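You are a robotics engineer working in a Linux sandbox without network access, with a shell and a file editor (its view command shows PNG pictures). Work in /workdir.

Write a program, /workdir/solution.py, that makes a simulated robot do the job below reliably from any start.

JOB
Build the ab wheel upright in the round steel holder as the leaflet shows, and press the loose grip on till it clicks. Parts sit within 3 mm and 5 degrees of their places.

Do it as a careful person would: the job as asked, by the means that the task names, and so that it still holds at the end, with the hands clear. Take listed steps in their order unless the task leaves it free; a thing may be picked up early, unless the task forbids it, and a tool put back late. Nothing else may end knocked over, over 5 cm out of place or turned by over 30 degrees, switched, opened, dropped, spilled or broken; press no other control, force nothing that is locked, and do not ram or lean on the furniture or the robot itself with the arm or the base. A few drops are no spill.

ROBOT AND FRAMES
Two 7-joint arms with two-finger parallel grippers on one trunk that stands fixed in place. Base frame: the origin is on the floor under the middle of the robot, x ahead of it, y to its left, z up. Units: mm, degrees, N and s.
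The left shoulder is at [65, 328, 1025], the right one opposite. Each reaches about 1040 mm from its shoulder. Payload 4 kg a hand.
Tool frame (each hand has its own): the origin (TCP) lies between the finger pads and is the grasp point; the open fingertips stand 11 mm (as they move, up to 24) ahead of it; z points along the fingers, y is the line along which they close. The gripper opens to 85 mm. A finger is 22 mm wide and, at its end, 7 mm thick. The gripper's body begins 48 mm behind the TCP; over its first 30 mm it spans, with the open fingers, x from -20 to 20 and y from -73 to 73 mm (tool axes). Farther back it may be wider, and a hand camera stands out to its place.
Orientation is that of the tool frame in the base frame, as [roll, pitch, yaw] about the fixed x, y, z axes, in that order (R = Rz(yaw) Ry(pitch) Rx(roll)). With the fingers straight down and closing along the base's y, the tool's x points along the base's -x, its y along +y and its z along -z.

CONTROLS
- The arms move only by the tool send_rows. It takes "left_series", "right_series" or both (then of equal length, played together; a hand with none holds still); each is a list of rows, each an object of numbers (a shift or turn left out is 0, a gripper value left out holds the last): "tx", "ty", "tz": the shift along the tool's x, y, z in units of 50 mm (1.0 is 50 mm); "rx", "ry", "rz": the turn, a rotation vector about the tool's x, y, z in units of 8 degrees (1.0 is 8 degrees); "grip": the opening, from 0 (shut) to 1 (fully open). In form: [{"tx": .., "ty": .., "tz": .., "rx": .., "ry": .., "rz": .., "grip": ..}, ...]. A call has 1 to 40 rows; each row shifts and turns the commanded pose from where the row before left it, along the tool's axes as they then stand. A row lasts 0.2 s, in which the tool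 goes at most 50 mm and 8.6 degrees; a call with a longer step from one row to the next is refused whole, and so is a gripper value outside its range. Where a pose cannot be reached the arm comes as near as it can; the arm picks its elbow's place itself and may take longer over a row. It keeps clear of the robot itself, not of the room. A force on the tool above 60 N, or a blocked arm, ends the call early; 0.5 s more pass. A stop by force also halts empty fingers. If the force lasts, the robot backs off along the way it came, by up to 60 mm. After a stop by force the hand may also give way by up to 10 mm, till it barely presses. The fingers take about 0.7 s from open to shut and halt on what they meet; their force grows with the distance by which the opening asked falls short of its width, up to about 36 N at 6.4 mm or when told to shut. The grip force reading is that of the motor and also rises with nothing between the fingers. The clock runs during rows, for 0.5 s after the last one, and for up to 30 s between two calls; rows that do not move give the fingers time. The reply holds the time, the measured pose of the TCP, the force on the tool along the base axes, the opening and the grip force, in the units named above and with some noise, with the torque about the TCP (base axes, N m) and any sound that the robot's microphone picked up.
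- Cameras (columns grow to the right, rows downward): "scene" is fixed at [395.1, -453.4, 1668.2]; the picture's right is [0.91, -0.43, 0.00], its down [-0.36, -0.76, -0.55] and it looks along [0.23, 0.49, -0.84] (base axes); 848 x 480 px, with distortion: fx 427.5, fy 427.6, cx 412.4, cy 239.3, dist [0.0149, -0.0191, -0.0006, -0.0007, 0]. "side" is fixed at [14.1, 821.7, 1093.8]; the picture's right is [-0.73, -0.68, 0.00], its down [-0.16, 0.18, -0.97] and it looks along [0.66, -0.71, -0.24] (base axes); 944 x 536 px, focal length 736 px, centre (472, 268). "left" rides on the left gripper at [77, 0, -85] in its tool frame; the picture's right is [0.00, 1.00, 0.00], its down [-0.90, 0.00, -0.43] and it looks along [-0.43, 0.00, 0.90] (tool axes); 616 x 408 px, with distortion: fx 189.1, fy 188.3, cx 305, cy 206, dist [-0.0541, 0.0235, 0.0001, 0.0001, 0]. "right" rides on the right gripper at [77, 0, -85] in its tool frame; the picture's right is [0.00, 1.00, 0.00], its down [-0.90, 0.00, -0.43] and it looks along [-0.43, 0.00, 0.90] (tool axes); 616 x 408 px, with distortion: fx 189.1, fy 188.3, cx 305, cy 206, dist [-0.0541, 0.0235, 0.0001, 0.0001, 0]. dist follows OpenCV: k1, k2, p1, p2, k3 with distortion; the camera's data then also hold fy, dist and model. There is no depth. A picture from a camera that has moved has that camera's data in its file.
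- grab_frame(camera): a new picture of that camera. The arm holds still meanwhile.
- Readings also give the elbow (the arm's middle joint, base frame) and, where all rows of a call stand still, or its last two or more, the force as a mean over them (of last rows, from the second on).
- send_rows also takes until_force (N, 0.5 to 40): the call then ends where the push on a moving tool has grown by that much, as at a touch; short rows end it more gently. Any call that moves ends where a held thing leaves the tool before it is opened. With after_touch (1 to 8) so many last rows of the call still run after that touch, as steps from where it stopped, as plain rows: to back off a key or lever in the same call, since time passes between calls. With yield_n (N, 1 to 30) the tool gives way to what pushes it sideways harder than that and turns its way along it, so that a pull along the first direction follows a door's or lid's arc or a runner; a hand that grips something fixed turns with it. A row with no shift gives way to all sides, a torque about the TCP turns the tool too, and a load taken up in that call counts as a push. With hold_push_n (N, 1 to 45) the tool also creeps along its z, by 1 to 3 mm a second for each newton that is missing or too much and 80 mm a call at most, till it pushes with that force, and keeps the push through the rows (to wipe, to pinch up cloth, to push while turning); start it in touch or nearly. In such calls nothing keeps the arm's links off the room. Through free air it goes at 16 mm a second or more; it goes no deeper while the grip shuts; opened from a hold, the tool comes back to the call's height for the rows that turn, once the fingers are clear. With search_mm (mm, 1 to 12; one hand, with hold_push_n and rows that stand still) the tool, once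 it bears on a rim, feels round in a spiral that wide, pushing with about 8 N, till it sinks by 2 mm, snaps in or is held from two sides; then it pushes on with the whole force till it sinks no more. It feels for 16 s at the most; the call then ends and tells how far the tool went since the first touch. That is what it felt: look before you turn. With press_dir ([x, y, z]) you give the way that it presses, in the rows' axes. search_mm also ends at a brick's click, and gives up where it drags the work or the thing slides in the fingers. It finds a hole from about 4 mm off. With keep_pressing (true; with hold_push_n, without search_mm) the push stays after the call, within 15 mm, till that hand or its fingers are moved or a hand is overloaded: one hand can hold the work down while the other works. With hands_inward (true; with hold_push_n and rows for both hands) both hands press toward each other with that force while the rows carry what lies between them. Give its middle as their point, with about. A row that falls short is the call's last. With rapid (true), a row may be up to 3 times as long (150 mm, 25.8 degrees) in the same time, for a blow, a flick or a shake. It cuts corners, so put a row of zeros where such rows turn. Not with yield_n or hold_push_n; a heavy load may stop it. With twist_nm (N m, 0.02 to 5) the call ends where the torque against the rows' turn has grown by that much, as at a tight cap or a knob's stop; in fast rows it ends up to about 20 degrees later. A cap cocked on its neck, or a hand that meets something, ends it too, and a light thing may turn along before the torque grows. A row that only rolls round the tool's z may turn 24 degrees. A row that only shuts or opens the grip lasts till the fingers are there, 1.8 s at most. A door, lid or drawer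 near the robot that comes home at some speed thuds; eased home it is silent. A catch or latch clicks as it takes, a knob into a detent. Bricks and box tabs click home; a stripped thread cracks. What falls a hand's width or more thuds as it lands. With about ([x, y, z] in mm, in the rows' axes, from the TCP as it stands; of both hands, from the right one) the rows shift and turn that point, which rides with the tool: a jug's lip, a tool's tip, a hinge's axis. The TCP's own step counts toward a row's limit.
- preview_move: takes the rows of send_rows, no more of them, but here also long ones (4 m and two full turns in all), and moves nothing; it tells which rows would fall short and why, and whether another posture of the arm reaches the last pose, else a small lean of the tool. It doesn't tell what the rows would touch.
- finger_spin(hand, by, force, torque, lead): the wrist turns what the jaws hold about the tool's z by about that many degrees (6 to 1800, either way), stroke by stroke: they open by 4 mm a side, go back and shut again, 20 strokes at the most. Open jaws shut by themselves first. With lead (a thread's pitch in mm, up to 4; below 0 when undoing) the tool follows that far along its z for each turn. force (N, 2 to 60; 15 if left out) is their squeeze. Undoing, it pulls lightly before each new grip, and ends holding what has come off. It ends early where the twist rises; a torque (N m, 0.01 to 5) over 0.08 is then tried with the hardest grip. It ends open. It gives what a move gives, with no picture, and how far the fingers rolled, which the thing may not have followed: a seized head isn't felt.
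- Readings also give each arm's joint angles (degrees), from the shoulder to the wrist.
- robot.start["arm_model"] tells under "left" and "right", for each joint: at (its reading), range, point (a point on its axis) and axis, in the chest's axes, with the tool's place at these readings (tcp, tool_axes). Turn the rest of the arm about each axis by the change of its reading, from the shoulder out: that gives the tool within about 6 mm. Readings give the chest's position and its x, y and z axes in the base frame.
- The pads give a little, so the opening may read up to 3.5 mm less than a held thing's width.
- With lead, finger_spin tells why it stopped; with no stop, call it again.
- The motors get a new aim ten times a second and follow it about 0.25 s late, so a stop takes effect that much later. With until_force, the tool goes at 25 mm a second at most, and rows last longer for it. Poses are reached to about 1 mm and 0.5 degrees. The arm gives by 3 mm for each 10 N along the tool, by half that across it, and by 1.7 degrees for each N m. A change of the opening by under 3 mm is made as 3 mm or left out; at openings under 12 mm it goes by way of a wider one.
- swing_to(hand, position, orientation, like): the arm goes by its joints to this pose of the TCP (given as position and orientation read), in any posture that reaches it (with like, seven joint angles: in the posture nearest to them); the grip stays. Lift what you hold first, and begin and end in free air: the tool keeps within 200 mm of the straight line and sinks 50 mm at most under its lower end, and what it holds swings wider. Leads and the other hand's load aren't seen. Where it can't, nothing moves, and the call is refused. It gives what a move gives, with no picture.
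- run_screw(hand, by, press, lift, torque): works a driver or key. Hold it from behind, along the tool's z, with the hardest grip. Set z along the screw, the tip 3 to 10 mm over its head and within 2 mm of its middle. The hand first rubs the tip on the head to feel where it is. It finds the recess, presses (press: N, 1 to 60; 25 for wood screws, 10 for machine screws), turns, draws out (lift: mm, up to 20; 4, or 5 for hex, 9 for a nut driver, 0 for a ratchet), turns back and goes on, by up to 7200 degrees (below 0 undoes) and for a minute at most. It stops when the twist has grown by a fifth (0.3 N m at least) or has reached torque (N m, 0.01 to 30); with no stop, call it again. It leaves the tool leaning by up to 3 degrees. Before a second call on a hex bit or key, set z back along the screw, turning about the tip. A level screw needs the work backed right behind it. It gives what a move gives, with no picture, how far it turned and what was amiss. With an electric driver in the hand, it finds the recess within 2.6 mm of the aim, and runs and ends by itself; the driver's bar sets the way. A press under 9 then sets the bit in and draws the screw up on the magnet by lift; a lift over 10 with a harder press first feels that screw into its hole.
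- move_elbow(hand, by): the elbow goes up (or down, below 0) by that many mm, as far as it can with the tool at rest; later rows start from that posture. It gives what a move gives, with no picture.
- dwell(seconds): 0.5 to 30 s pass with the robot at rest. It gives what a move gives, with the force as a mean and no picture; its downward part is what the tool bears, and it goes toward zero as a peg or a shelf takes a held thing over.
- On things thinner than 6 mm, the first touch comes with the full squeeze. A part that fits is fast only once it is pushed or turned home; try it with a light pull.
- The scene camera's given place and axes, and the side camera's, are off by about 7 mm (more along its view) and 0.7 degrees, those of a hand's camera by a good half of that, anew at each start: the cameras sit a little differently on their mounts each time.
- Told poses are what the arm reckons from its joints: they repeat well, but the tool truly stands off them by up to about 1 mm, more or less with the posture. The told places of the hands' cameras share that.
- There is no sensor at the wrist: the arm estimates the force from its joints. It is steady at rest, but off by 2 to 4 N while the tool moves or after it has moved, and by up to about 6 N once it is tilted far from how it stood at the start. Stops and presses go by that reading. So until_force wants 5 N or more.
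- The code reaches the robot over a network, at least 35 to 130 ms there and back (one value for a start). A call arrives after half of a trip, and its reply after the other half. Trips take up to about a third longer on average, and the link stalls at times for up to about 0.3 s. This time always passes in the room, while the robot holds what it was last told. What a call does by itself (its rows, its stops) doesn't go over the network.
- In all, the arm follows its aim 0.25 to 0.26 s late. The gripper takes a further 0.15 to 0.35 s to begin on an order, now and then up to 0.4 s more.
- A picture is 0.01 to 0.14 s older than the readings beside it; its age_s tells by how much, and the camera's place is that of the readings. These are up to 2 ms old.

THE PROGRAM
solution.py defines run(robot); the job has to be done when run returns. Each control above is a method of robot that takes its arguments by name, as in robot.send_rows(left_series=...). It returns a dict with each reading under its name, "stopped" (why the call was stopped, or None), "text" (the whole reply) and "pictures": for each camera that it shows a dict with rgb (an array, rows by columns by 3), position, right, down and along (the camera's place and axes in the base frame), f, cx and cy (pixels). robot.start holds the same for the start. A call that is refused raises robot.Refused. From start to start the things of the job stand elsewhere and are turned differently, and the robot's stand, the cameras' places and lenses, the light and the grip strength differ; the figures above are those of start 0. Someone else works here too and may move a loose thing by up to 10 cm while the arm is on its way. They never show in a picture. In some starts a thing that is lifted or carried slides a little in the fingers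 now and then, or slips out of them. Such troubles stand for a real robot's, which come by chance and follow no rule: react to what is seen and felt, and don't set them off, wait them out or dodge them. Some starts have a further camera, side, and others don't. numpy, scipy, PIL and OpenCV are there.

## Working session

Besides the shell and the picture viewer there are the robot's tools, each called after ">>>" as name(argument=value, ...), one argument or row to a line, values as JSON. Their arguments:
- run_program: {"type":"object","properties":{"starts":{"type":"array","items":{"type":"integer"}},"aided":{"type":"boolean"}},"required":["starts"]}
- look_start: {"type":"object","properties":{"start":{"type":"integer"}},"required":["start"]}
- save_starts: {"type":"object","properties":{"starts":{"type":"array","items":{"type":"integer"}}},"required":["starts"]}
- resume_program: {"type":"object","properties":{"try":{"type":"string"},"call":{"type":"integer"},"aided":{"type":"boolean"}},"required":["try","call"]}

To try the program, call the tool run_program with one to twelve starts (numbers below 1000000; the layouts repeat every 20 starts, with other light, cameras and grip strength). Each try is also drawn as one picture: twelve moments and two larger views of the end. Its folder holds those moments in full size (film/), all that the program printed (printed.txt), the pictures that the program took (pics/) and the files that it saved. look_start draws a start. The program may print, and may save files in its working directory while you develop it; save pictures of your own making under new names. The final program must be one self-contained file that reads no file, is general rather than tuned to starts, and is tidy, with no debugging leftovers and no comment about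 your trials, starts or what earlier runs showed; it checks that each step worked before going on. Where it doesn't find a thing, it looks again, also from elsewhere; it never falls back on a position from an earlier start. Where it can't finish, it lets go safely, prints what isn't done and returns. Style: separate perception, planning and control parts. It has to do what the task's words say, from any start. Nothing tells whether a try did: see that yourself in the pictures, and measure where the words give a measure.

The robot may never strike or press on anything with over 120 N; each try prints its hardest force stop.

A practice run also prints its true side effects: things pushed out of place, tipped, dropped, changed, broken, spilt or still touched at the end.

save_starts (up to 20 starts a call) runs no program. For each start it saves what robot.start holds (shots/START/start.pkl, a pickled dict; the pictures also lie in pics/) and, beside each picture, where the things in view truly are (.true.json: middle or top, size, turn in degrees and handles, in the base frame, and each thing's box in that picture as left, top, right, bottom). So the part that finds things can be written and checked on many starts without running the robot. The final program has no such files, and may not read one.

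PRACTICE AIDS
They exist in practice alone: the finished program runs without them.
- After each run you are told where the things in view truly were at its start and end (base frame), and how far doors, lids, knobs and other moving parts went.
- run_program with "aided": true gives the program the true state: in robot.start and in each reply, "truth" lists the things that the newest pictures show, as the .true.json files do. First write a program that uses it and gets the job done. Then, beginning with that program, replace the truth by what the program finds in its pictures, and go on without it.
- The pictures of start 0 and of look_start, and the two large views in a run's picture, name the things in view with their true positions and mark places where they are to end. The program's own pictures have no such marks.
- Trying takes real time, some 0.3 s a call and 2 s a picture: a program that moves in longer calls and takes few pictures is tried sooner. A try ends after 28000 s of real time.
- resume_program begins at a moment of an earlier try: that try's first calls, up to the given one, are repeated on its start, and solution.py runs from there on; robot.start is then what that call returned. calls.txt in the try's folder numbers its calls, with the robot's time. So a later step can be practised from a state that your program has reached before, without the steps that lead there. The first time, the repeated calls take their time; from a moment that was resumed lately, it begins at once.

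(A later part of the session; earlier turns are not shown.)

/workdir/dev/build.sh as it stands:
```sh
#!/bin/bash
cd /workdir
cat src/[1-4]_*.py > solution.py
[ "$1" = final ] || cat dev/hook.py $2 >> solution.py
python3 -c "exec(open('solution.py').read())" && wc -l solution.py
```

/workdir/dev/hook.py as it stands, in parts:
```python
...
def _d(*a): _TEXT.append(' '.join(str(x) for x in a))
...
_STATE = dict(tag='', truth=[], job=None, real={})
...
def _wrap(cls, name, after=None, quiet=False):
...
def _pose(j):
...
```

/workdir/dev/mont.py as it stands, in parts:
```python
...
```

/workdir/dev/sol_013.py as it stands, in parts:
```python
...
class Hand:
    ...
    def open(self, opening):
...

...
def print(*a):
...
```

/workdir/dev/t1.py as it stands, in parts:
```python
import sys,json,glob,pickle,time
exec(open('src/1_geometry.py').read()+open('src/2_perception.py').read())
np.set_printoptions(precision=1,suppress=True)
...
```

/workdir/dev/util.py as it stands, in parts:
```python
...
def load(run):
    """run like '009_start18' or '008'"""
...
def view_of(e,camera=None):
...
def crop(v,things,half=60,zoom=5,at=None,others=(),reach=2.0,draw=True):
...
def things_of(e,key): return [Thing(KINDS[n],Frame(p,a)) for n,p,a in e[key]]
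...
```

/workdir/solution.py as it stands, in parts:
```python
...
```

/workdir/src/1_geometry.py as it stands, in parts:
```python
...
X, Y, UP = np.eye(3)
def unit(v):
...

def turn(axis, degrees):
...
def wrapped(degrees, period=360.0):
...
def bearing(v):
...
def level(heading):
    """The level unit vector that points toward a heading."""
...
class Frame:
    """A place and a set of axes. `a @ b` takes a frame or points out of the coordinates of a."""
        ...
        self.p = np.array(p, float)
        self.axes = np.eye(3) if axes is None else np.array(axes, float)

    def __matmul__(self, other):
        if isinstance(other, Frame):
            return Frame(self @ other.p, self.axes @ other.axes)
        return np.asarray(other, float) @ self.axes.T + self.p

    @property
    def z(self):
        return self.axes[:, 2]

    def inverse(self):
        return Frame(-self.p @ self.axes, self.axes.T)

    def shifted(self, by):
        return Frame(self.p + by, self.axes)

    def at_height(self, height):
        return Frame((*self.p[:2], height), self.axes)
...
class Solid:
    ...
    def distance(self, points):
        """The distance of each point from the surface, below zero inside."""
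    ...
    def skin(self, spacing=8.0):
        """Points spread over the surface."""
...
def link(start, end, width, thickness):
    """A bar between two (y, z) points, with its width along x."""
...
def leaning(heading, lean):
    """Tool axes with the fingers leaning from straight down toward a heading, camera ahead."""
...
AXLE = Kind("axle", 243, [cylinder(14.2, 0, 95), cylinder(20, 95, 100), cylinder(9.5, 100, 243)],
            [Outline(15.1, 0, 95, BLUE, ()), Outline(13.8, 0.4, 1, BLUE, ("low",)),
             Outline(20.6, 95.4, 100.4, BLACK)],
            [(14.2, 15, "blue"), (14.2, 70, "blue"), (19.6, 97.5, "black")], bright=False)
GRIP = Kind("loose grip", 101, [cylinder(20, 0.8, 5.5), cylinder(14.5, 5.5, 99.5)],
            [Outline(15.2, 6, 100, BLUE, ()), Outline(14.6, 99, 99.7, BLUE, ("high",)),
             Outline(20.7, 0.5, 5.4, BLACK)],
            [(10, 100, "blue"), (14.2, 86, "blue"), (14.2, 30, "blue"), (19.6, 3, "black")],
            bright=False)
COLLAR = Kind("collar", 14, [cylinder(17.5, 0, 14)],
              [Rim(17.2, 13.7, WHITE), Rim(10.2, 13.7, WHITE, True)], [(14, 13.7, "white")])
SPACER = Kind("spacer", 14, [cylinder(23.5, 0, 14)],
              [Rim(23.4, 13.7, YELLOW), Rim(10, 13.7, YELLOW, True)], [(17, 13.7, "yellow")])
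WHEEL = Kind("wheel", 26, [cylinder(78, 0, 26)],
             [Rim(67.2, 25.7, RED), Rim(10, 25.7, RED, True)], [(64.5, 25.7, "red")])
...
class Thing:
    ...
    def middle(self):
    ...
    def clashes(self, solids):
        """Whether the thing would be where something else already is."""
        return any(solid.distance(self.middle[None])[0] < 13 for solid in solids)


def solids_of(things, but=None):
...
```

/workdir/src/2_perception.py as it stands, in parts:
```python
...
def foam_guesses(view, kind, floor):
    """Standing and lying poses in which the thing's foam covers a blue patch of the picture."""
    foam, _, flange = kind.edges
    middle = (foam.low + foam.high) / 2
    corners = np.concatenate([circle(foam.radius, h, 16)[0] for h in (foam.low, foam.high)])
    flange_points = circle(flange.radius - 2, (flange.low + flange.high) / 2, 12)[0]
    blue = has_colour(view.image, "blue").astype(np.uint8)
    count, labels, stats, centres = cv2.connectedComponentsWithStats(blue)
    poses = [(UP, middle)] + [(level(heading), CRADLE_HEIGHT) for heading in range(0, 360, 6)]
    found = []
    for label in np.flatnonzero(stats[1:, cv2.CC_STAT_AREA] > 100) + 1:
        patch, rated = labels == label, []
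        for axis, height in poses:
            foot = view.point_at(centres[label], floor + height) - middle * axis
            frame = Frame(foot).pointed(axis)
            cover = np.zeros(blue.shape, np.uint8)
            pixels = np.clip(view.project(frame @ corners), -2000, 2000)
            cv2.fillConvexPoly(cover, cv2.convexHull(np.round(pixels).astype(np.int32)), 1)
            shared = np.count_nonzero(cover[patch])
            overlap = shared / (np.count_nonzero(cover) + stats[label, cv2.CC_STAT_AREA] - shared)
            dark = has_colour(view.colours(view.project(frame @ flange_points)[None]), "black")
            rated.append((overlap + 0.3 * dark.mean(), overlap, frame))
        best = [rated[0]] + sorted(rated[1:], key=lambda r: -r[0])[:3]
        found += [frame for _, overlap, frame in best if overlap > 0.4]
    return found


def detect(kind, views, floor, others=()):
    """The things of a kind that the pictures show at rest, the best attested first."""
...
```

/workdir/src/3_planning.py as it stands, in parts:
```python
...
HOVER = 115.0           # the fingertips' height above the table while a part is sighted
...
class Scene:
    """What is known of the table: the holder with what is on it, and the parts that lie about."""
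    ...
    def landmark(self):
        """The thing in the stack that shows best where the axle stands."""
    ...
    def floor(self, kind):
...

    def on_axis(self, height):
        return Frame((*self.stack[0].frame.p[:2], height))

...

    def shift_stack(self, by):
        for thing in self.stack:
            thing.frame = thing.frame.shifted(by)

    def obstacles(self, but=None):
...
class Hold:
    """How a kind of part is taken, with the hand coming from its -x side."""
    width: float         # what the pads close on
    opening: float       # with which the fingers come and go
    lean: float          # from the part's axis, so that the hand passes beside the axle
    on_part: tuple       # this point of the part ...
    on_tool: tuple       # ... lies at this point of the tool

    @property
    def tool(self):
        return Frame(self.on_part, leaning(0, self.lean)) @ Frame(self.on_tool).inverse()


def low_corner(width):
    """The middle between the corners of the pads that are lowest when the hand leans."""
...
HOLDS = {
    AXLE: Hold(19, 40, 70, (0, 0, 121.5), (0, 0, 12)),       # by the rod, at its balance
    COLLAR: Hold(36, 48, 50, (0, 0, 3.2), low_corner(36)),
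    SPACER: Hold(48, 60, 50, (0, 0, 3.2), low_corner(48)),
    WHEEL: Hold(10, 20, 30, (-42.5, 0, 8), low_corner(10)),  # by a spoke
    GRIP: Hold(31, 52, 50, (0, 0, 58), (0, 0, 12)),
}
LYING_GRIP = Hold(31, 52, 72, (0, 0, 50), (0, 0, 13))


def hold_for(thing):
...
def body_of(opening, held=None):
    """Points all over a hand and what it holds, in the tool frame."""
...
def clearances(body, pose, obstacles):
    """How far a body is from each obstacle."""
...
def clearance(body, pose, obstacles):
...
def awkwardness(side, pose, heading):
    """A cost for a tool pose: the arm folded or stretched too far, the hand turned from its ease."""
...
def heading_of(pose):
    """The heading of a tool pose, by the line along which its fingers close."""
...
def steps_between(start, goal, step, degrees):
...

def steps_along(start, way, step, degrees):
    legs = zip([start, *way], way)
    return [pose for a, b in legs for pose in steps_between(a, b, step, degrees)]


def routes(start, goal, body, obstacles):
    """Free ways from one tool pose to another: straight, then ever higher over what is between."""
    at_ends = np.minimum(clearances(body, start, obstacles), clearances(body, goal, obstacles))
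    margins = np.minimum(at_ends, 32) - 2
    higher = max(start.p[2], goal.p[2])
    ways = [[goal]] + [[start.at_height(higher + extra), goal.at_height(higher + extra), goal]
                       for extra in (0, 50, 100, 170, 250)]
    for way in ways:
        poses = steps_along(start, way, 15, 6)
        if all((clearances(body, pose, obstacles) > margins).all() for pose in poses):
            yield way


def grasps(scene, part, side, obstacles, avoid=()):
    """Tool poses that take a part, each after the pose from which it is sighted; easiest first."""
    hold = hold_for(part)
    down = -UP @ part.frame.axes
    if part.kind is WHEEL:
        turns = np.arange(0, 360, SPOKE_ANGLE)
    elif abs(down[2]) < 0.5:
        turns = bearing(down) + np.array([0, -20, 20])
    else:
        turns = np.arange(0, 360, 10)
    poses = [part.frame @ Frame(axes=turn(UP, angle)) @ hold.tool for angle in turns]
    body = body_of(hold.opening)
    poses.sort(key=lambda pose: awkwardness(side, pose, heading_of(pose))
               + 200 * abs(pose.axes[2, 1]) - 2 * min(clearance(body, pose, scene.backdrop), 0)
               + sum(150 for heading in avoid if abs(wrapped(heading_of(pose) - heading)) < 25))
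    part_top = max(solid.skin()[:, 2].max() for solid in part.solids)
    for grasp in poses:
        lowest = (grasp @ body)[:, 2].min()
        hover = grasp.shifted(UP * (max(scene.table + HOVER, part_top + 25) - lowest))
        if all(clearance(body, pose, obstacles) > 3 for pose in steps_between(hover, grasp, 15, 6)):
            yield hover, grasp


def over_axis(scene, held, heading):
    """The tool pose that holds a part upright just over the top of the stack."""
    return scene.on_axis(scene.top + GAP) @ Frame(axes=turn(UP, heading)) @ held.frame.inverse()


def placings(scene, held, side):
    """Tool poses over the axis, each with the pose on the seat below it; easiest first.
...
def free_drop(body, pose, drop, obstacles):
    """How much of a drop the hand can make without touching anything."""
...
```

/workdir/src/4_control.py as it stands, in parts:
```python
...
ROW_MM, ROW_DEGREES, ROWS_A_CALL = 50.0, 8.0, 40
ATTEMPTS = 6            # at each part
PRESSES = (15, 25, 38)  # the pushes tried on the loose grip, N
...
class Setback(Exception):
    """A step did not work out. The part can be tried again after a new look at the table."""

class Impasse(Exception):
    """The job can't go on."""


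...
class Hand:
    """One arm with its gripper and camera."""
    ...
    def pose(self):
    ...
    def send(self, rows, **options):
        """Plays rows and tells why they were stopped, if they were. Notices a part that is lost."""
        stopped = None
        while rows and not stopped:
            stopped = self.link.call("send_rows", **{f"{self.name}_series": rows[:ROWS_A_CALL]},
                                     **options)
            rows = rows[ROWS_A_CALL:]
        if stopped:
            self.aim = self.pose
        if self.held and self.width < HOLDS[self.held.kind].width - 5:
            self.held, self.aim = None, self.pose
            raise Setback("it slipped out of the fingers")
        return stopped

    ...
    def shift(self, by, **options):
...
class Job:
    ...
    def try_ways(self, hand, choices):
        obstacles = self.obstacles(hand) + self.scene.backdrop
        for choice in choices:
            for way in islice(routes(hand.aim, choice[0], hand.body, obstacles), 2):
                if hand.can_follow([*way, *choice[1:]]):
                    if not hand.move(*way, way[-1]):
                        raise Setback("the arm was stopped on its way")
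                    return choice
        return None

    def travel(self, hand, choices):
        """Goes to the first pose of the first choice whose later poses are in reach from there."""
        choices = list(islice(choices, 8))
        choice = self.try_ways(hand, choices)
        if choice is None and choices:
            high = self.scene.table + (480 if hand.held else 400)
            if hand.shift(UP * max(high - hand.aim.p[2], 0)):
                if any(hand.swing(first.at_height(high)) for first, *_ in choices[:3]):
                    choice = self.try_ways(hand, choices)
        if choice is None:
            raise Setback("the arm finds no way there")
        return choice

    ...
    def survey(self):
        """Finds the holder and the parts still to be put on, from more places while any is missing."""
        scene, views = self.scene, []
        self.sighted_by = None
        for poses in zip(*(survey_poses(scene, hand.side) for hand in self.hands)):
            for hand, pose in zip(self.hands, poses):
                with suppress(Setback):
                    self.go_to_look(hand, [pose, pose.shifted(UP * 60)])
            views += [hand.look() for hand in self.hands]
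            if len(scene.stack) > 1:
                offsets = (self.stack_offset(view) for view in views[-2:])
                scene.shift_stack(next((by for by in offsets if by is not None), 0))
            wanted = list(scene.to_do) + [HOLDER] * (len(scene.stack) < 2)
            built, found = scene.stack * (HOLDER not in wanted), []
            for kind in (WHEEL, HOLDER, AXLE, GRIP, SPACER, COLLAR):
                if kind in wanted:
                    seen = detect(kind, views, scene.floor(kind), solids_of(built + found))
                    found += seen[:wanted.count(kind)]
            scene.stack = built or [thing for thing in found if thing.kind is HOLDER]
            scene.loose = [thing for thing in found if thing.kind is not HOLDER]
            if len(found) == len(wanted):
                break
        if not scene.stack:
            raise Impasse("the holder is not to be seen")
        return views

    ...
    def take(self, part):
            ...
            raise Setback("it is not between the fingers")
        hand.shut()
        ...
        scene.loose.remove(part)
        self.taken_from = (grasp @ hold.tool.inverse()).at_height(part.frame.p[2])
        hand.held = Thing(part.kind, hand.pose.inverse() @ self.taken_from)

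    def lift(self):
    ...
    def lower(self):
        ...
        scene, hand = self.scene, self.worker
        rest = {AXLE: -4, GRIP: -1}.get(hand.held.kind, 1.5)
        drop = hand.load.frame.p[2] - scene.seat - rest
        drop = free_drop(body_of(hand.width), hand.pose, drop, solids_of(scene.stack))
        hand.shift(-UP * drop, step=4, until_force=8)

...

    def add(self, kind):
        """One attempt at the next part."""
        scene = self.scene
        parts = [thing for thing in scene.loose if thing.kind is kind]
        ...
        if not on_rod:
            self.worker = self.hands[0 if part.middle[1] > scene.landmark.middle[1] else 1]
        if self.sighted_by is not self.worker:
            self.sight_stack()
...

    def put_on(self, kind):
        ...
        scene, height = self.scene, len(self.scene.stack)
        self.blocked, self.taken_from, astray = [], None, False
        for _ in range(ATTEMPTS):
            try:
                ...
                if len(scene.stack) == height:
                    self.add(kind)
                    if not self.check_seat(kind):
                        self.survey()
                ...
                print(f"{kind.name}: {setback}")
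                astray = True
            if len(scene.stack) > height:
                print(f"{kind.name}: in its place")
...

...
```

```bash
cd /workdir; cp dev/sol_013.py solution.py; cat > dev/a5.py <<'E'
import re,glob,numpy as np
def vec(s): return np.array([float(x) for x in s.split()])
H={}
for f in sorted(glob.glob('/workdir/runs/01[0-3]_start*/debug.txt')):
    hand=None; first=False
    for l in open(f):
        m=re.search(r'\] take ([lr]) ',l)
        if m: hand=m.group(1); first=True
        m=re.match(r'\s+held (.+?) \[.*sup=([\d.]+)(?: err=\[(.*?)\] tilt=(\d+))? shift \[(.*?)\] turn=([\d.]+)',l)
        if m:
            sh=vec(m.group(5))
            H.setdefault((m.group(1),hand,first),[]).append((round(float(np.linalg.norm(sh)),1),float(m.group(6)),round(sh[2],1),f.split('/')[-2])); first=False
        if 'left the tool' in l: print(f.split('/')[-2],l.strip()[:120])
for k,v in sorted(H.items()):
    print(k,len(v),'med',np.median([x[0] for x in v]),sorted(v,key=lambda x:-x[0]-x[1]/2)[:4])
E
python3 dev/a5.py
```

```text
011_start32 t=254.6 right [572.5, -360.7, 823.8] F=[1.3, 1.4, -1.1] w=0.0 stop=stopped in row 4 (right hand): the held thing left th
011_start39 t=263.6 right [474.0, -221.3, 822.0] F=[-0.7, 0.8, 1.5] w=0.0 stop=stopped in row 4 (right hand): the held thing left th
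013_start62 t=165.0 left [578.6, 239.7, 821.8] F=[-0.7, -0.5, 0.6] w=0.0 stop=stopped in row 4 (left hand): the held thing left the 
013_start67 t=373.9 right [453.4, -208.4, 837.9] F=[2.1, 0.6, 0.4] w=0.0 stop=stopped in row 4 (right hand): the held thing left the
013_start67 t=482.1 right [455.4, -209.3, 966.5] F=[-0.1, 1.1, 0.3] w=0.0 stop=stopped in row 4 (right hand): the held thing left th
013_start68 t=246.8 right [572.9, -321.0, 1054.4] F=[0.2, 0.5, -0.3] w=0.0 stop=stopped in row 7 (right hand): the held thing left t
('axle', 'l', False) 11 med 0.5 [(0.8, 0.5, np.float64(0.3), '010_start9'), (0.8, 0.5, np.float64(0.1), '013_start60'), (0.9, 0.2, np.float64(-0.5), '013_start62'), (0.5, 0.7, np.float64(-0.4), '013_start67')]
('axle', 'l', True) 46 med 2.0 [(10.3, 0.7, np.float64(-0.7), '010_start9'), (3.7, 0.3, np.float64(2.8), '011_start37'), (3.2, 0.6, np.float64(1.7), '010_start6'), (3.1, 0.8, np.float64(1.1), '011_start36')]
('collar', 'l', False) 12 med 0.35 [(0.5, 4.0, np.float64(0.4), '013_start68'), (0.8, 3.2, np.float64(-0.8), '013_start68'), (0.5, 0.6, np.float64(-0.4), '013_start62'), (0.3, 0.9, np.float64(-0.3), '013_start60')]
('collar', 'l', True) 46 med 1.3 [(2.3, 2.0, np.float64(-2.1), '011_start44'), (2.8, 0.6, np.float64(-2.4), '012_start48'), (2.3, 1.2, np.float64(-2.1), '013_start65'), (2.0, 1.7, np.float64(-1.8), '012_start43')]
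('collar', 'r', False) 8 med 0.45 [(0.4, 0.9, np.float64(0.2), '013_start67'), (0.5, 0.6, np.float64(0.5), '013_start69'), (0.5, 0.5, np.float64(-0.5), '013_start60'), (0.5, 0.5, np.float64(-0.5), '013_start66')]
('collar', 'r', True) 42 med 1.7 [(2.1, 3.7, np.float64(-0.4), '013_start68'), (1.0, 5.4, np.float64(-0.5), '013_start62'), (2.6, 0.6, np.float64(-2.4), '010_start2'), (2.6, 0.5, np.float64(-1.5), '012_start32')]
('loose grip', 'r', False) 7 med 0.3 [(0.8, 0.7, np.float64(0.8), '013_start62'), (0.8, 0.5, np.float64(0.7), '013_start60'), (0.4, 0.2, np.float64(0.4), '011_start22'), (0.3, 0.3, np.float64(-0.2), '013_start66')]
('loose grip', 'r', True) 36 med 1.4 [(24.2, 0.4, np.float64(-24.2), '013_start66'), (21.4, 1.0, np.float64(-21.4), '013_start60'), (4.3, 1.2, np.float64(-4.1), '010_start1'), (4.6, 0.5, np.float64(-4.6), '012_start50')]
('spacer', 'l', False) 10 med 0.25 [(0.7, 2.0, np.float64(0.7), '013_start68'), (0.2, 1.7, np.float64(0.0), '013_start66'), (0.3, 1.3, np.float64(-0.3), '013_start69'), (0.4, 0.8, np.float64(0.3), '013_start61')]
('spacer', 'l', True) 44 med 1.0 [(1.8, 2.7, np.float64(1.7), '010_start6'), (2.3, 1.4, np.float64(-1.1), '012_start59'), (2.7, 0.5, np.float64(2.6), '011_start22'), (2.1, 1.6, np.float64(2.1), '011_start29')]
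('wheel', 'l', False) 12 med 0.15000000000000002 [(0.3, 0.1, np.float64(-0.1), '012_start46'), (0.2, 0.2, np.float64(0.0), '013_start60'), (0.2, 0.2, np.float64(0.1), '013_start61'), (0.2, 0.2, np.float64(-0.0), '013_start66')]
('wheel', 'l', True) 44 med 0.55 [(6.7, 8.9, np.float64(-6.7), '012_start46'), (3.2, 4.5, np.float64(-3.2), '013_start67'), (2.1, 3.2, np.float64(-2.1), '010_start8'), (1.5, 2.5, np.float64(-1.5), '011_start44')]
('wheel', 'r', False) 11 med 0.1 [(0.3, 0.5, np.float64(0.3), '013_start62'), (0.2, 0.1, np.float64(-0.1), '013_start60'), (0.2, 0.0, np.float64(0.0), '013_start66'), (0.1, 0.2, np.float64(-0.1), '013_start68')]
('wheel', 'r', True) 42 med 1.1 [(8.0, 14.3, np.float64(-7.7), '013_start62'), (4.8, 6.3, np.float64(-4.7), '013_start67'), (2.9, 4.5, np.float64(-2.8), '013_start66'), (2.6, 3.7, np.float64(-2.4), '012_start43')]
```

```bash
cd /workdir; cat > dev/a6.py <<'E'
from util import *
ims=[]
for run,name in (('013_start63','collar'),('013_start65','collar'),('013_start67','loose foam grip'),('013_start68','loose foam grip')):
    L=load(run)
    best=None
    for e in L[-10:]:
        for t in e['truth'] or []:
            if t['name']==name and np.hypot(*(np.array(t['centre'])-e['stack'][0][1])[:2])>20:
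                d=np.linalg.norm(np.array(t['centre'])-e['pic']['position'])
                if best is None or d<best[0]: best=(d,e,t)
    d,e,t=best; print(run,round(d),{k:t[k] for k in t if k!='box'},e['stack'][0][1])
    v=view_of(e); ims.append(crop(v,[],half=75,zoom=3,at=t['centre'],draw=False))
cv2.imwrite('/workdir/v/a6.png',np.hstack(ims)[...,::-1])
E
cd dev; python3 a6.py
```

```text
013_start63 224 {'name': 'collar', 'centre': [453.0, -149.0, 962.0], 'size': [36.0, 34.0, 14.0], 'yaw': 107.0, 'tilt': 180, 'foot_top_z': [955.0, 969.0]} [465.9  -91.47 759.42]
013_start65 407 {'name': 'collar', 'centre': [474.0, -182.0, 781.0], 'size': [36.0, 34.0, 14.0], 'yaw': -101.0, 'tilt': 90, 'foot_top_z': [757.0, 806.0]} [520.47  -1.36 759.46]
013_start67 398 {'name': 'loose foam grip', 'centre': [403.0, -144.0, 783.0], 'size': [42.0, 40.0, 101.0], 'yaw': 22.0, 'tilt': 100, 'foot_top_z': [755.0, 811.0]} [462.56 -19.51 759.58]
013_start68 408 {'name': 'loose foam grip', 'centre': [539.0, -227.0, 782.0], 'size': [42.0, 40.0, 101.0], 'yaw': -66.0, 'tilt': 93, 'foot_top_z': [755.0, 809.0]} [653.22 -63.28 759.73]
```

View /workdir/v/a6.png

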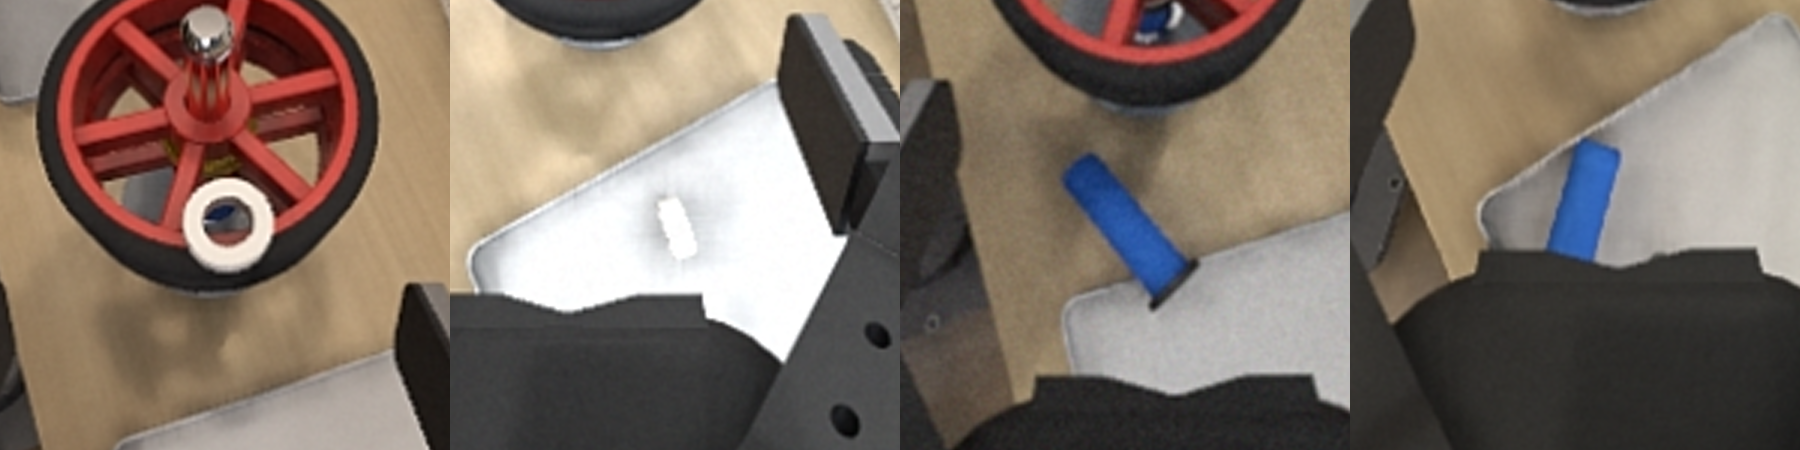

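```bash
cd /workdir; sed -n 218,250p runs/013_start68/debug.txt | cut -c1-200 | grep -v "fit (0.7"; cat > dev/a7.py <<'E'
from util import *
for run in ('013_start67','013_start68'):
    L=load(run); e=L[-1]
    sc=Scene(); sc.table=e['table']; sc.stack=things_of(e,'stack'); sc.loose=things_of(e,'loose')
    part=sc.loose[0]; print(run,part.kind.name,part.middle,part.frame.z,sc.stack[0].frame.p)
    hold=hold_for(part); down=-UP@part.frame.axes
    for a in bearing(down)+np.array([0,-20,20]):
        g=part.frame@Frame(axes=turn(UP,a))@hold.tool
        body=body_of(hold.opening)
        print(g.p,g.z,heading_of(g),clearances(body,g,sc.obstacles(part)),clearance(body,g,sc.backdrop))
    print(len(list(grasps(sc,part,-1,sc.obstacles(part)))))
E
cd dev; python3 a7.py
```

```text
>>> INJECT carry loose grip row 18/21
      t=464.2 right [649.7, -70.6, 1123.5] F=[0.6, 0.4, -1.0] w=0.0 stop=None heard=thud
>>> loose grip: it slipped out of the fingers
  [468 #96] free_hand r tcp=[ 640.7  -92.2 1183.6] hd=65 w=20.0 F=[0.4, 0.8, -2.4]
        fit (10, 10, 1.5) wheel [652.9 -64.  941.6] tilt=0.0 sup=1.00 err=[-0.1 -1.  -0.4] tilt=0 shift [-0.   0.4 -0.2] 
        fit (10, 10, 1.5) wheel [652.3 -62.9 941.8] tilt=0.1 sup=1.00 err=[-0.7  0.1 -0.2] tilt=0 shift [-0.6  1.1 -0.1] 
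  [473 #98] sight_stack r 2 wheel [652.9 -64.  941.9] tilt=0.0 err=[-0.1 -1.  -0.1] tilt=0 dis=[-0.6  1.1 -0. ]
  [473 #98] check_seat r False
        fit (10, 10, 1.5) wheel [653.1 -63.3 941.8] tilt=0.1 sup=1.00 err=[ 0.1 -0.3 -0.2] tilt=0 shift [ 0.2  0.6 -0.1] 
  [480 #100] survey r 2 views
        holder [653.1 -63.3 790.7] tilt=0.0 sup=1.00 err=[ 1.1 -0.3 -0.3] tilt=0
        axle [653.1 -63.3 895.4] tilt=0.0 err=[ 1.1 -0.3  0.4] tilt=0
        collar [653.1 -63.3 881.9] tilt=0.0 err=[ 0.1 -0.3 -0.1] tilt=0
        wheel [653.1 -63.3 901.9] tilt=0.0 err=[ 1.1 -0.3 -0.1] tilt=0
        spacer [653.1 -63.3 921.9] tilt=0.0 err=[ 1.1 -0.3 -0.1] tilt=0
        wheel [653.1 -63.3 941.9] tilt=0.0 err=[ 0.1 -0.3 -0.1] tilt=0
        collar [653.1 -63.3 961.9] tilt=0.0 err=[ 1.1 -0.3 -0.1] tilt=0
        loose grip [ 537.3 -228.7  788.5] tilt=90.0 sup=0.85 err=[-1.7 -1.7  6.5] tilt=93
        fit (10, 10, 1.5) wheel [652.9 -63.7 941.6] tilt=0.1 sup=1.00 err=[-0.1 -0.7 -0.4] tilt=0 shift [-0.2 -0.4 -0.2] 
        fit (10, 10, 1.5) wheel [652.5 -62.8 941.8] tilt=0.1 sup=1.00 err=[-0.5  0.2 -0.2] tilt=0 shift [-0.4  0.9 -0.1] 
  [487 #102] sight_stack r 2 wheel [652.9 -63.7 941.9] tilt=0.0 err=[-0.1 -0.7 -0.1] tilt=0 dis=[-0.4  0.9 -0. ]
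>>> loose grip: the arm finds no way there
  [493 #102] free_hand r tcp=[ 588.6 -177.7 1128.2] hd=60 w=64.4 F=[0.2, 0.1, -0.9]
        fit (10, 10, 1.5) wheel [653.3 -63.6 941.8] tilt=0.1 sup=1.00 err=[ 0.3 -0.6 -0.2] tilt=0 shift [ 0.4  0.1 -0. ] 
        fit (10, 10, 1.5) wheel [652.6 -62.8 941.7] tilt=0.2 sup=1.00 err=[-0.4  0.2 -0.3] tilt=0 shift [-0.7  0.8 -0.2] 
  [496 #104] sight_stack r 2 wheel [653.3 -63.6 941.9] tilt=0.0 err=[ 0.3 -0.6 -0.1] tilt=0 dis=[-0.7  0.8 -0. ]
013_start67 loose grip [ 402.32 -141.95  779.94] [-0.37  0.92 -0.15] [462.56 -19.51 759.58]
[ 400.33 -136.98  791.62] [ 0.17 -0.42 -0.89] 111.88217011930058 [ 30.39  34.6   30.22  27.95  39.56  33.29 -12.38  32.97 -12.45  38.05   8.67] 100.0
[ 396.45 -138.66  790.88] [ 0.47 -0.29 -0.84] 115.0529521525788 [42.8  54.77 55.14 49.02 59.51 51.51  5.76 60.63 31.49 94.73 -1.87] 100.0
[ 404.29 -135.51  790.88] [-0.14 -0.53 -0.84] 108.71138808602237 [ 13.63  15.14  -0.17  -1.69  -7.52  -4.03 -13.    -5.79 -12.86  -1.45  -1.87] 100.0
0
013_start68 loose grip [ 537.34 -229.    788.48] [ 0.73  0.69 -0.  ] [653.22 -63.28 759.73]
[ 539.89 -226.58  800.84] [-0.22 -0.21 -0.95] 43.46020759230011 [ 79.89  64.61  54.2   48.4   40.35  49.17  -9.76  31.19 -12.24  33.01  18.21] 100.0
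[ 536.98 -223.51  800.09] [-0.   -0.45 -0.89] 43.4700727778679 [ 68.89  54.66  51.34  46.43  40.36  46.68 -12.77  29.43 -12.68  34.01   7.55] 100.0
[ 542.8  -229.65  800.09] [-0.45  0.02 -0.89] 43.450342406732325 [83.1  75.08 67.29 61.45 61.2  59.54 -4.03 48.03 -7.15 53.21  7.55] 100.0
0
```

```bash
cd /workdir; cp -r src dev/src_013; python3 - <<'E'
import re
def sub(path, pairs):
    s=open(path).read()
    for a,b in pairs:
        assert s.count(a)==1,(path,a,s.count(a))
        s=s.replace(a,b)
    open(path,'w').write(s)

sub('src/1_geometry.py',[
("solid.distance(self.middle[None])[0] < 13 for","solid.distance(self.middle[None])[0] < 5 for"),
])

sub('src/3_planning.py',[
('''    def on_axis(self, height):
''','''    def floors(self, kind):
        """The heights at which a thing may rest: its own, and for a ring, those of the wheels."""
        wheels = {self.floor(WHEEL) + WHEEL.height} | {t.top for t in self.stack if t.kind is WHEEL}
        return [self.floor(kind), *sorted(wheels if kind in (COLLAR, SPACER) else [])]

    def on_axis(self, height):
'''),
('''    def shift_stack(self, by):
''','''    def outward(self, point):
        """The level direction that leads away from the stack."""
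        return unit((point - self.stack[0].middle) * (1, 1, 0)) if self.stack else np.zeros(3)

    def shift_stack(self, by):
'''),
('''    lean: float          # from the part's axis, so that the hand passes beside the axle
    on_part: tuple       # this point of the part ...
    on_tool: tuple       # ... lies at this point of the tool

    @property
    def tool(self):
        return Frame(self.on_part, leaning(0, self.lean)) @ Frame(self.on_tool).inverse()
''','''    leans: tuple         # from the part's axis, so that the hand passes beside the axle; best first
    on_part: tuple       # this point of the part ...
    on_tool: tuple       # ... lies at this point of the tool
    give: float = 4.0    # by how much the pads and the part may yield to the squeeze

    def tool(self, lean):
        return Frame(self.on_part, leaning(0, lean)) @ Frame(self.on_tool).inverse()

    def fits(self, opening):
        return -self.give < opening - self.width < 2.5
'''),
('''    AXLE: Hold(19, 40, 70, (0, 0, 121.5), (0, 0, 12)),       # by the rod, at its balance
    COLLAR: Hold(36, 48, 50, (0, 0, 3.2), low_corner(36)),
    SPACER: Hold(48, 60, 50, (0, 0, 3.2), low_corner(48)),
    WHEEL: Hold(10, 20, 30, (-42.5, 0, 8), low_corner(10)),  # by a spoke
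    GRIP: Hold(31, 52, 50, (0, 0, 58), (0, 0, 12)),
}
LYING_GRIP = Hold(31, 52, 72, (0, 0, 50), (0, 0, 13))
''','''    AXLE: Hold(19, 40, (70, 90, 55), (0, 0, 121.5), (0, 0, 12)),    # by the rod, at its balance
    COLLAR: Hold(36, 48, (50, 62), (0, 0, 3.2), low_corner(36)),
    SPACER: Hold(48, 60, (50, 62), (0, 0, 3.2), low_corner(48)),
    WHEEL: Hold(10, 20, (30, 45), (-42.5, 0, 8), low_corner(10)),   # by a spoke
    GRIP: Hold(31, 52, (50, 70), (0, 0, 58), (0, 0, 12), give=18),
}
LYING_GRIP = Hold(31, 52, (72, 90, 58), (0, 0, 50), (0, 0, 16), give=18)
'''),
('''def routes(start, goal, body, obstacles):
    """Free ways from one tool pose to another: straight, then ever higher over what is between."""
    at_ends = np.minimum(clearances(body, start, obstacles), clearances(body, goal, obstacles))
    margins = np.minimum(at_ends, 32) - 2
    higher = max(start.p[2], goal.p[2])
    ways = [[goal]] + [[start.at_height(higher + extra), goal.at_height(higher + extra), goal]
                       for extra in (0, 50, 100, 170, 250)]
    for way in ways:
''','''def routes(scene, start, goal, body, obstacles):
    """Free ways from one tool pose to another: straight, then ever higher over what is between,
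    then the same after a step back from the stack."""
    at_ends = np.minimum(clearances(body, start, obstacles), clearances(body, goal, obstacles))
    margins = np.minimum(at_ends, 32) - 2
    back = start.shifted(70 * scene.outward(start.p) + 30 * UP)
    ways = [[goal]]
    for first, extra in product((start, back), (0, 50, 100, 170, 250)):
        height = max(first.p[2], goal.p[2]) + extra
        ways.append([first, first.at_height(height), goal.at_height(height), goal])
    for way in ways:
'''),
('''    poses = [part.frame @ Frame(axes=turn(UP, angle)) @ hold.tool for angle in turns]
    body = body_of(hold.opening)
    poses.sort(key=lambda pose: awkwardness(side, pose, heading_of(pose))
               + 200 * abs(pose.axes[2, 1]) - 2 * min(clearance(body, pose, scene.backdrop), 0)
               + sum(150 for heading in avoid if abs(wrapped(heading_of(pose) - heading)) < 25))
    part_top = max(solid.skin()[:, 2].max() for solid in part.solids)
    for grasp in poses:
        lowest = (grasp @ body)[:, 2].min()
        hover = grasp.shifted(UP * (max(scene.table + HOVER, part_top + 25) - lowest))
        if all(clearance(body, pose, obstacles) > 3 for pose in steps_between(hover, grasp, 15, 6)):
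            yield hover, grasp
''','''    body = body_of(hold.opening)

    def cost(pose):
        return (awkwardness(side, pose, heading_of(pose)) + 200 * abs(pose.axes[2, 1])
                - 2 * min(clearance(body, pose, scene.backdrop), 0)
                + sum(150 for heading in avoid if abs(wrapped(heading_of(pose) - heading)) < 25))

    part_top = max(solid.skin()[:, 2].max() for solid in part.solids)
    for lean in hold.leans:
        poses = [part.frame @ Frame(axes=turn(UP, angle)) @ hold.tool(lean) for angle in turns]
        for grasp in sorted(poses, key=cost):
            lowest = (grasp @ body)[:, 2].min()
            hover = grasp.shifted(UP * (max(scene.table + HOVER, part_top + 25) - lowest))
            if all(clearance(body, p, obstacles) > 2.5 for p in steps_between(hover, grasp, 15, 6)):
                yield hover, grasp
'''),
('''def steps_along(start, way, step, degrees):
    legs = zip([start, *way], way)
''','''def steps_along(start, way, step, degrees):
    legs = zip([start, *way], way)
'''),
])

sub('src/4_control.py',[
('''class Impasse(Exception):
''','''class NoWay(Setback):
    """An arm finds no way to where it is needed. The other one may."""


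class Impasse(Exception):
'''),
("ATTEMPTS = 6 ","ATTEMPTS = 8 "),
("self.width < HOLDS[self.held.kind].width - 5:","self.width < HOLDS[self.held.kind].narrowest - 1:"),
("routes(hand.aim, choice[0], hand.body, obstacles), 2)","routes(self.scene, hand.aim, choice[0], hand.body, obstacles), 2)"),
('''            if hand.shift(UP * max(high - hand.aim.p[2], 0)):
''','''            risen = hand.aim.at_height(max(high, hand.aim.p[2]))
            if self.try_ways(hand, [[risen], [risen.shifted(70 * self.scene.outward(risen.p))]]):
'''),
('''raise Setback("the arm finds no way there")''','''raise NoWay("the arm finds no way there")'''),
('''                if kind in wanted:
                    seen = detect(kind, views, scene.floor(kind), solids_of(built + found))
                    found += seen[:wanted.count(kind)]
''','''                for floor in scene.floors(kind):
                    missing = wanted.count(kind) - sum(thing.kind is kind for thing in found)
                    if missing:
                        found += detect(kind, views, floor, solids_of(built + found))[:missing]
'''),
('''        hold = hold_for(part)
        if not -4 < hand.width - hold.width < 2.5:
''','''        hold = hold_for(part)
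        if not hold.narrowest < hand.width < hold.width + 2.5:
'''),
('''        self.taken_from = (grasp @ hold.tool.inverse()).at_height(part.frame.p[2])
        hand.held = Thing(part.kind, hand.pose.inverse() @ self.taken_from)
''','''        self.taken_from = part.frame
        hand.held = Thing(part.kind, hand.pose.inverse() @ part.frame)
'''),
('''            self.worker = self.hands[0 if part.middle[1] > scene.landmark.middle[1] else 1]
''','''            nearer = self.hands[0 if part.middle[1] > scene.landmark.middle[1] else 1]
            self.worker = nearer.other if far_hand else nearer
'''),
('''    def add(self, kind):
        """One attempt at the next part."""
''','''    def add(self, kind, far_hand):
        """One attempt at the next part, with the hand on its side of the stack or with the other."""
'''),
('''        self.blocked, self.taken_from, astray = [], None, False
''','''        self.blocked, self.taken_from, astray, far_hand = [], None, False, False
'''),
("                    self.add(kind)\n","                    self.add(kind, far_hand)\n"),
('''                astray = True
''','''                astray, far_hand = True, far_hand != isinstance(setback, NoWay)
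'''),
])
s=open('src/3_planning.py').read()
s=s.replace('''    def fits(self, opening):
        return -self.give < opening - self.width < 2.5
''','''    @property
    def narrowest(self):
        return self.width - self.give
''')
open('src/3_planning.py','w').write(s)
E
cat > dev/a7.py <<'E'
from util import *
for run in ('013_start67','013_start68','013_start64'):
    L=load(run); e=L[-1]
    sc=Scene(); sc.table=e['table']; sc.stack=things_of(e,'stack'); sc.loose=things_of(e,'loose')
    part=sc.loose[0]; print(run,part.kind.name,part.middle,part.frame.z,sc.stack[0].frame.p)
    for hov,g in grasps(sc,part,-1,sc.obstacles(part)):
        held=Thing(GRIP,g.inverse()@part.frame)
        p=placings(sc,held,-1)[0]
        print('  ',g.p,g.z,round(heading_of(g)),round(clearance(body_of(52),g,sc.obstacles(part)),1),'| place',p[1].p,p[1].z,round(heading_of(p[1])),round(clearance(body_of(22),p[1],solids_of(sc.stack)),1), round(awkwardness(-1,p[1],heading_of(p[1]))))
L=load('013_start63'); e=L[-1]
sc=Scene(); sc.table=e['table']; sc.stack=things_of(e,'stack')
views=[view_of(x) for x in L[-8:]]
for vs in (views[:2],views):
  for fl in sc.floors(COLLAR):
    print(fl,[(s.middle,round(s.support,2)) for s in detect(COLLAR,vs,fl,solids_of(sc.stack))])
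part=detect(COLLAR,views,sc.floors(COLLAR)[-1],solids_of(sc.stack))[0]
for hov,g in islice(grasps(sc,part,-1,sc.obstacles(part)),3): print(g.p,heading_of(g),hov.p)
E
cd dev; python3 a7.py
```

```text
013_start67 loose grip [ 402.32 -141.95  779.94] [-0.37  0.92 -0.15] [462.56 -19.51 759.58]
   [ 396.58 -142.32  794.87] [ 0.37 -0.01 -0.93] 115 3.3 | place [ 461.79  -35.49 1018.81] [ 0.05  1.   -0.  ] 87 1.5 11
013_start68 loose grip [ 537.34 -229.    788.48] [ 0.73  0.69 -0.  ] [653.22 -63.28 759.73]
   [ 536.98 -229.34  804.48] [-0. -0. -1.] 43 20.8 | place [ 646.96  -78.   1018.85] [ 0.39  0.92 -0.  ] 67 1.5 1
   [ 533.21 -225.37  803.51] [ 0.23 -0.25 -0.94] 43 13.2 | place [ 646.96  -78.   1018.85] [ 0.39  0.92 -0.  ] 67 1.5 1
   [ 540.74 -233.31  803.51] [-0.24  0.25 -0.94] 43 13.2 | place [ 646.96  -78.   1018.85] [ 0.39  0.92 -0.  ] 67 1.5 1
013_start64 loose grip [ 513.36 -263.05  781.69] [ 0.84 -0.53 -0.09] [503.53  24.47 759.63]
   [ 518.3  -266.15  796.43] [-0.34  0.21 -0.92] -32 13.5 | place [ 498.81   10.   1023.79] [ 0.3   0.9  -0.31] 72 1.5 4
   [ 521.   -261.7   795.51] [-0.5  -0.07 -0.86] -30 2.7 | place [ 498.81   10.   1023.79] [ 0.3   0.9  -0.31] 72 1.5 4
   [ 515.46 -270.52  795.51] [-0.16  0.48 -0.86] -34 2.7 | place [ 498.81   10.   1023.79] [ 0.3   0.9  -0.31] 72 1.5 4
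   [ 514.19 -263.58  797.66] [-0.08  0.05 -1.  ] -32 16.5 | place [ 499.91    8.88 1018.85] [ 0.23  0.97 -0.  ] 77 1.5 6
   [ 517.03 -258.89  796.7 ] [-0.26 -0.24 -0.94] -30 5.5 | place [ 499.91    8.88 1018.85] [ 0.23  0.97 -0.  ] 77 1.5 6
   [ 511.21 -268.16  796.7 ] [ 0.11  0.34 -0.94] -34 5.5 | place [ 499.91    8.88 1018.85] [ 0.23  0.97 -0.  ] 77 1.5 6
   [ 521.15 -267.94  794.46] [-0.51  0.32 -0.8 ] -32 11.7 | place [ 498.21   11.98 1027.32] [ 0.33  0.78 -0.53] 67 1.5 1
763.3625690250128 []
789.3625690250128 []
914.3625690250128 []
954.3625690250128 [(array([ 453.27, -149.45,  962.2 ]), 0.99)]
763.3625690250128 []
789.3625690250128 []
914.3625690250128 []
954.3625690250128 [(array([ 453.64, -150.12,  961.39]), 1.0)]
[ 451.84 -160.3   980.63] 79.99970816335525 [ 451.84 -160.3  1015.38]
[ 453.64 -160.46  980.63] 89.99970831920261 [ 453.64 -160.46 1015.38]
[ 450.1  -159.83  980.63] 69.99970803570515 [ 450.1  -159.83 1015.38]
```

```bash
cd /workdir; python3 - <<'E'
def sub(path, pairs):
    s=open(path).read()
    for a,b in pairs:
        assert s.count(a)==1,(path,a,s.count(a))
        s=s.replace(a,b)
    open(path,'w').write(s)
sub('src/3_planning.py',[("(0, 0, 50), (0, 0, 16), give=18)","(0, 0, 50), (0, 0, 14), give=18)")])
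sub('src/2_perception.py',[('''    poses = [(UP, middle)] + [(level(heading), CRADLE_HEIGHT) for heading in range(0, 360, 6)]
''','''    lying = CRADLE_HEIGHT if kind is AXLE else (foam.radius + flange.radius) / 2
    poses = [(UP, middle)] + [(level(heading), lying) for heading in range(0, 360, 6)]
''')])
sub('src/4_control.py',[('''        rest = {AXLE: -4, GRIP: -1}.get(hand.held.kind, 1.5)
        drop = hand.load.frame.p[2] - scene.seat - rest
        drop = free_drop(body_of(hand.width), hand.pose, drop, solids_of(scene.stack))
''','''        kind = hand.held.kind
        drop = hand.load.frame.p[2] - scene.seat - {AXLE: -4, GRIP: -1}.get(kind, 1.5)
        drop = free_drop(body_of(HOLDS[kind].width), hand.pose, drop, solids_of(scene.stack))
''')])
E
cat > dev/inject.py <<'E'

# ---- fault injection (development only)
import random as _random
_INJ = dict(done=set(), rng=None)
def _plan(job):
    if _INJ['rng'] is None:
        _INJ['rng'] = r = _random.Random(int(abs(sum(job.link.robot.start['left_joint angles'])) * 10) + _SEED)
        _INJ['where'] = {n: (r.choice(_WHERE[n]) if r.random() < _PROB[n] else None) for n in range(1, 8)}
        _d('>>> PLAN', _INJ['where'])
    return _INJ['rng']
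_send = Hand.send
def _send2(self, rows, **options):
    job = _STATE['job']; n = len(job.scene.stack); tag = _STATE['tag'].split(':')[0]
    if self.held and n not in _INJ['done']:
        r = _plan(job)
        kind = _INJ['where'][n]
        hit = None
        if kind == 'lift' and tag == 'lift': hit = max(len(rows) - 2, 0)
        if kind == 'carry' and tag == 'thread' and len(rows) > 5 and 'until_force' not in options: hit = r.randrange(0, len(rows) - 2)
        if kind == 'up' and tag == 'thread' and len(rows) > 5 and 'until_force' not in options: hit = r.randrange(0, 5)
        if kind == 'over' and tag == 'thread' and 'until_force' in options: hit = 0
        if kind == 'rod' and tag == 'lower': hit = 1
        if hit is not None:
            _INJ['done'].add(n)
            rows = [dict(x) for x in rows] + [{} for _ in range(6)]
            rows[hit]['grip'] = min((max(self.width, HOLDS[self.held.kind].width) + 9) / 85, 1); rows[hit + 4]['grip'] = 0.0
            _d(f'>>> INJECT {kind} {self.held.kind.name} row {hit}/{len(rows) - 6}')
            return _send(self, rows[:hit + 5] + [{}] * 4)
    return _send(self, rows, **options)
Hand.send = _send2
_wrap(Job, 'lift', lambda j, a, o: _pose(j))
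E
cat > dev/cfg.py <<'E'

_SEED = 2
_ALL = ['lift', 'up', 'carry', 'carry', 'over']
_WHERE = {1: ['lift', 'up', 'carry'], 2: _ALL, 3: _ALL, 4: _ALL, 5: _ALL, 6: _ALL, 7: ['lift', 'up', 'carry', 'carry', 'carry']}
_PROB = {1: 0.5, 2: 0.15, 3: 0.5, 4: 0.15, 5: 0.5, 6: 0.15, 7: 0.9}
E
cat dev/cfg.py dev/inject.py > dev/extra.py; dev/build.sh dev dev/extra.py
```

```text
1599 solution.py
```

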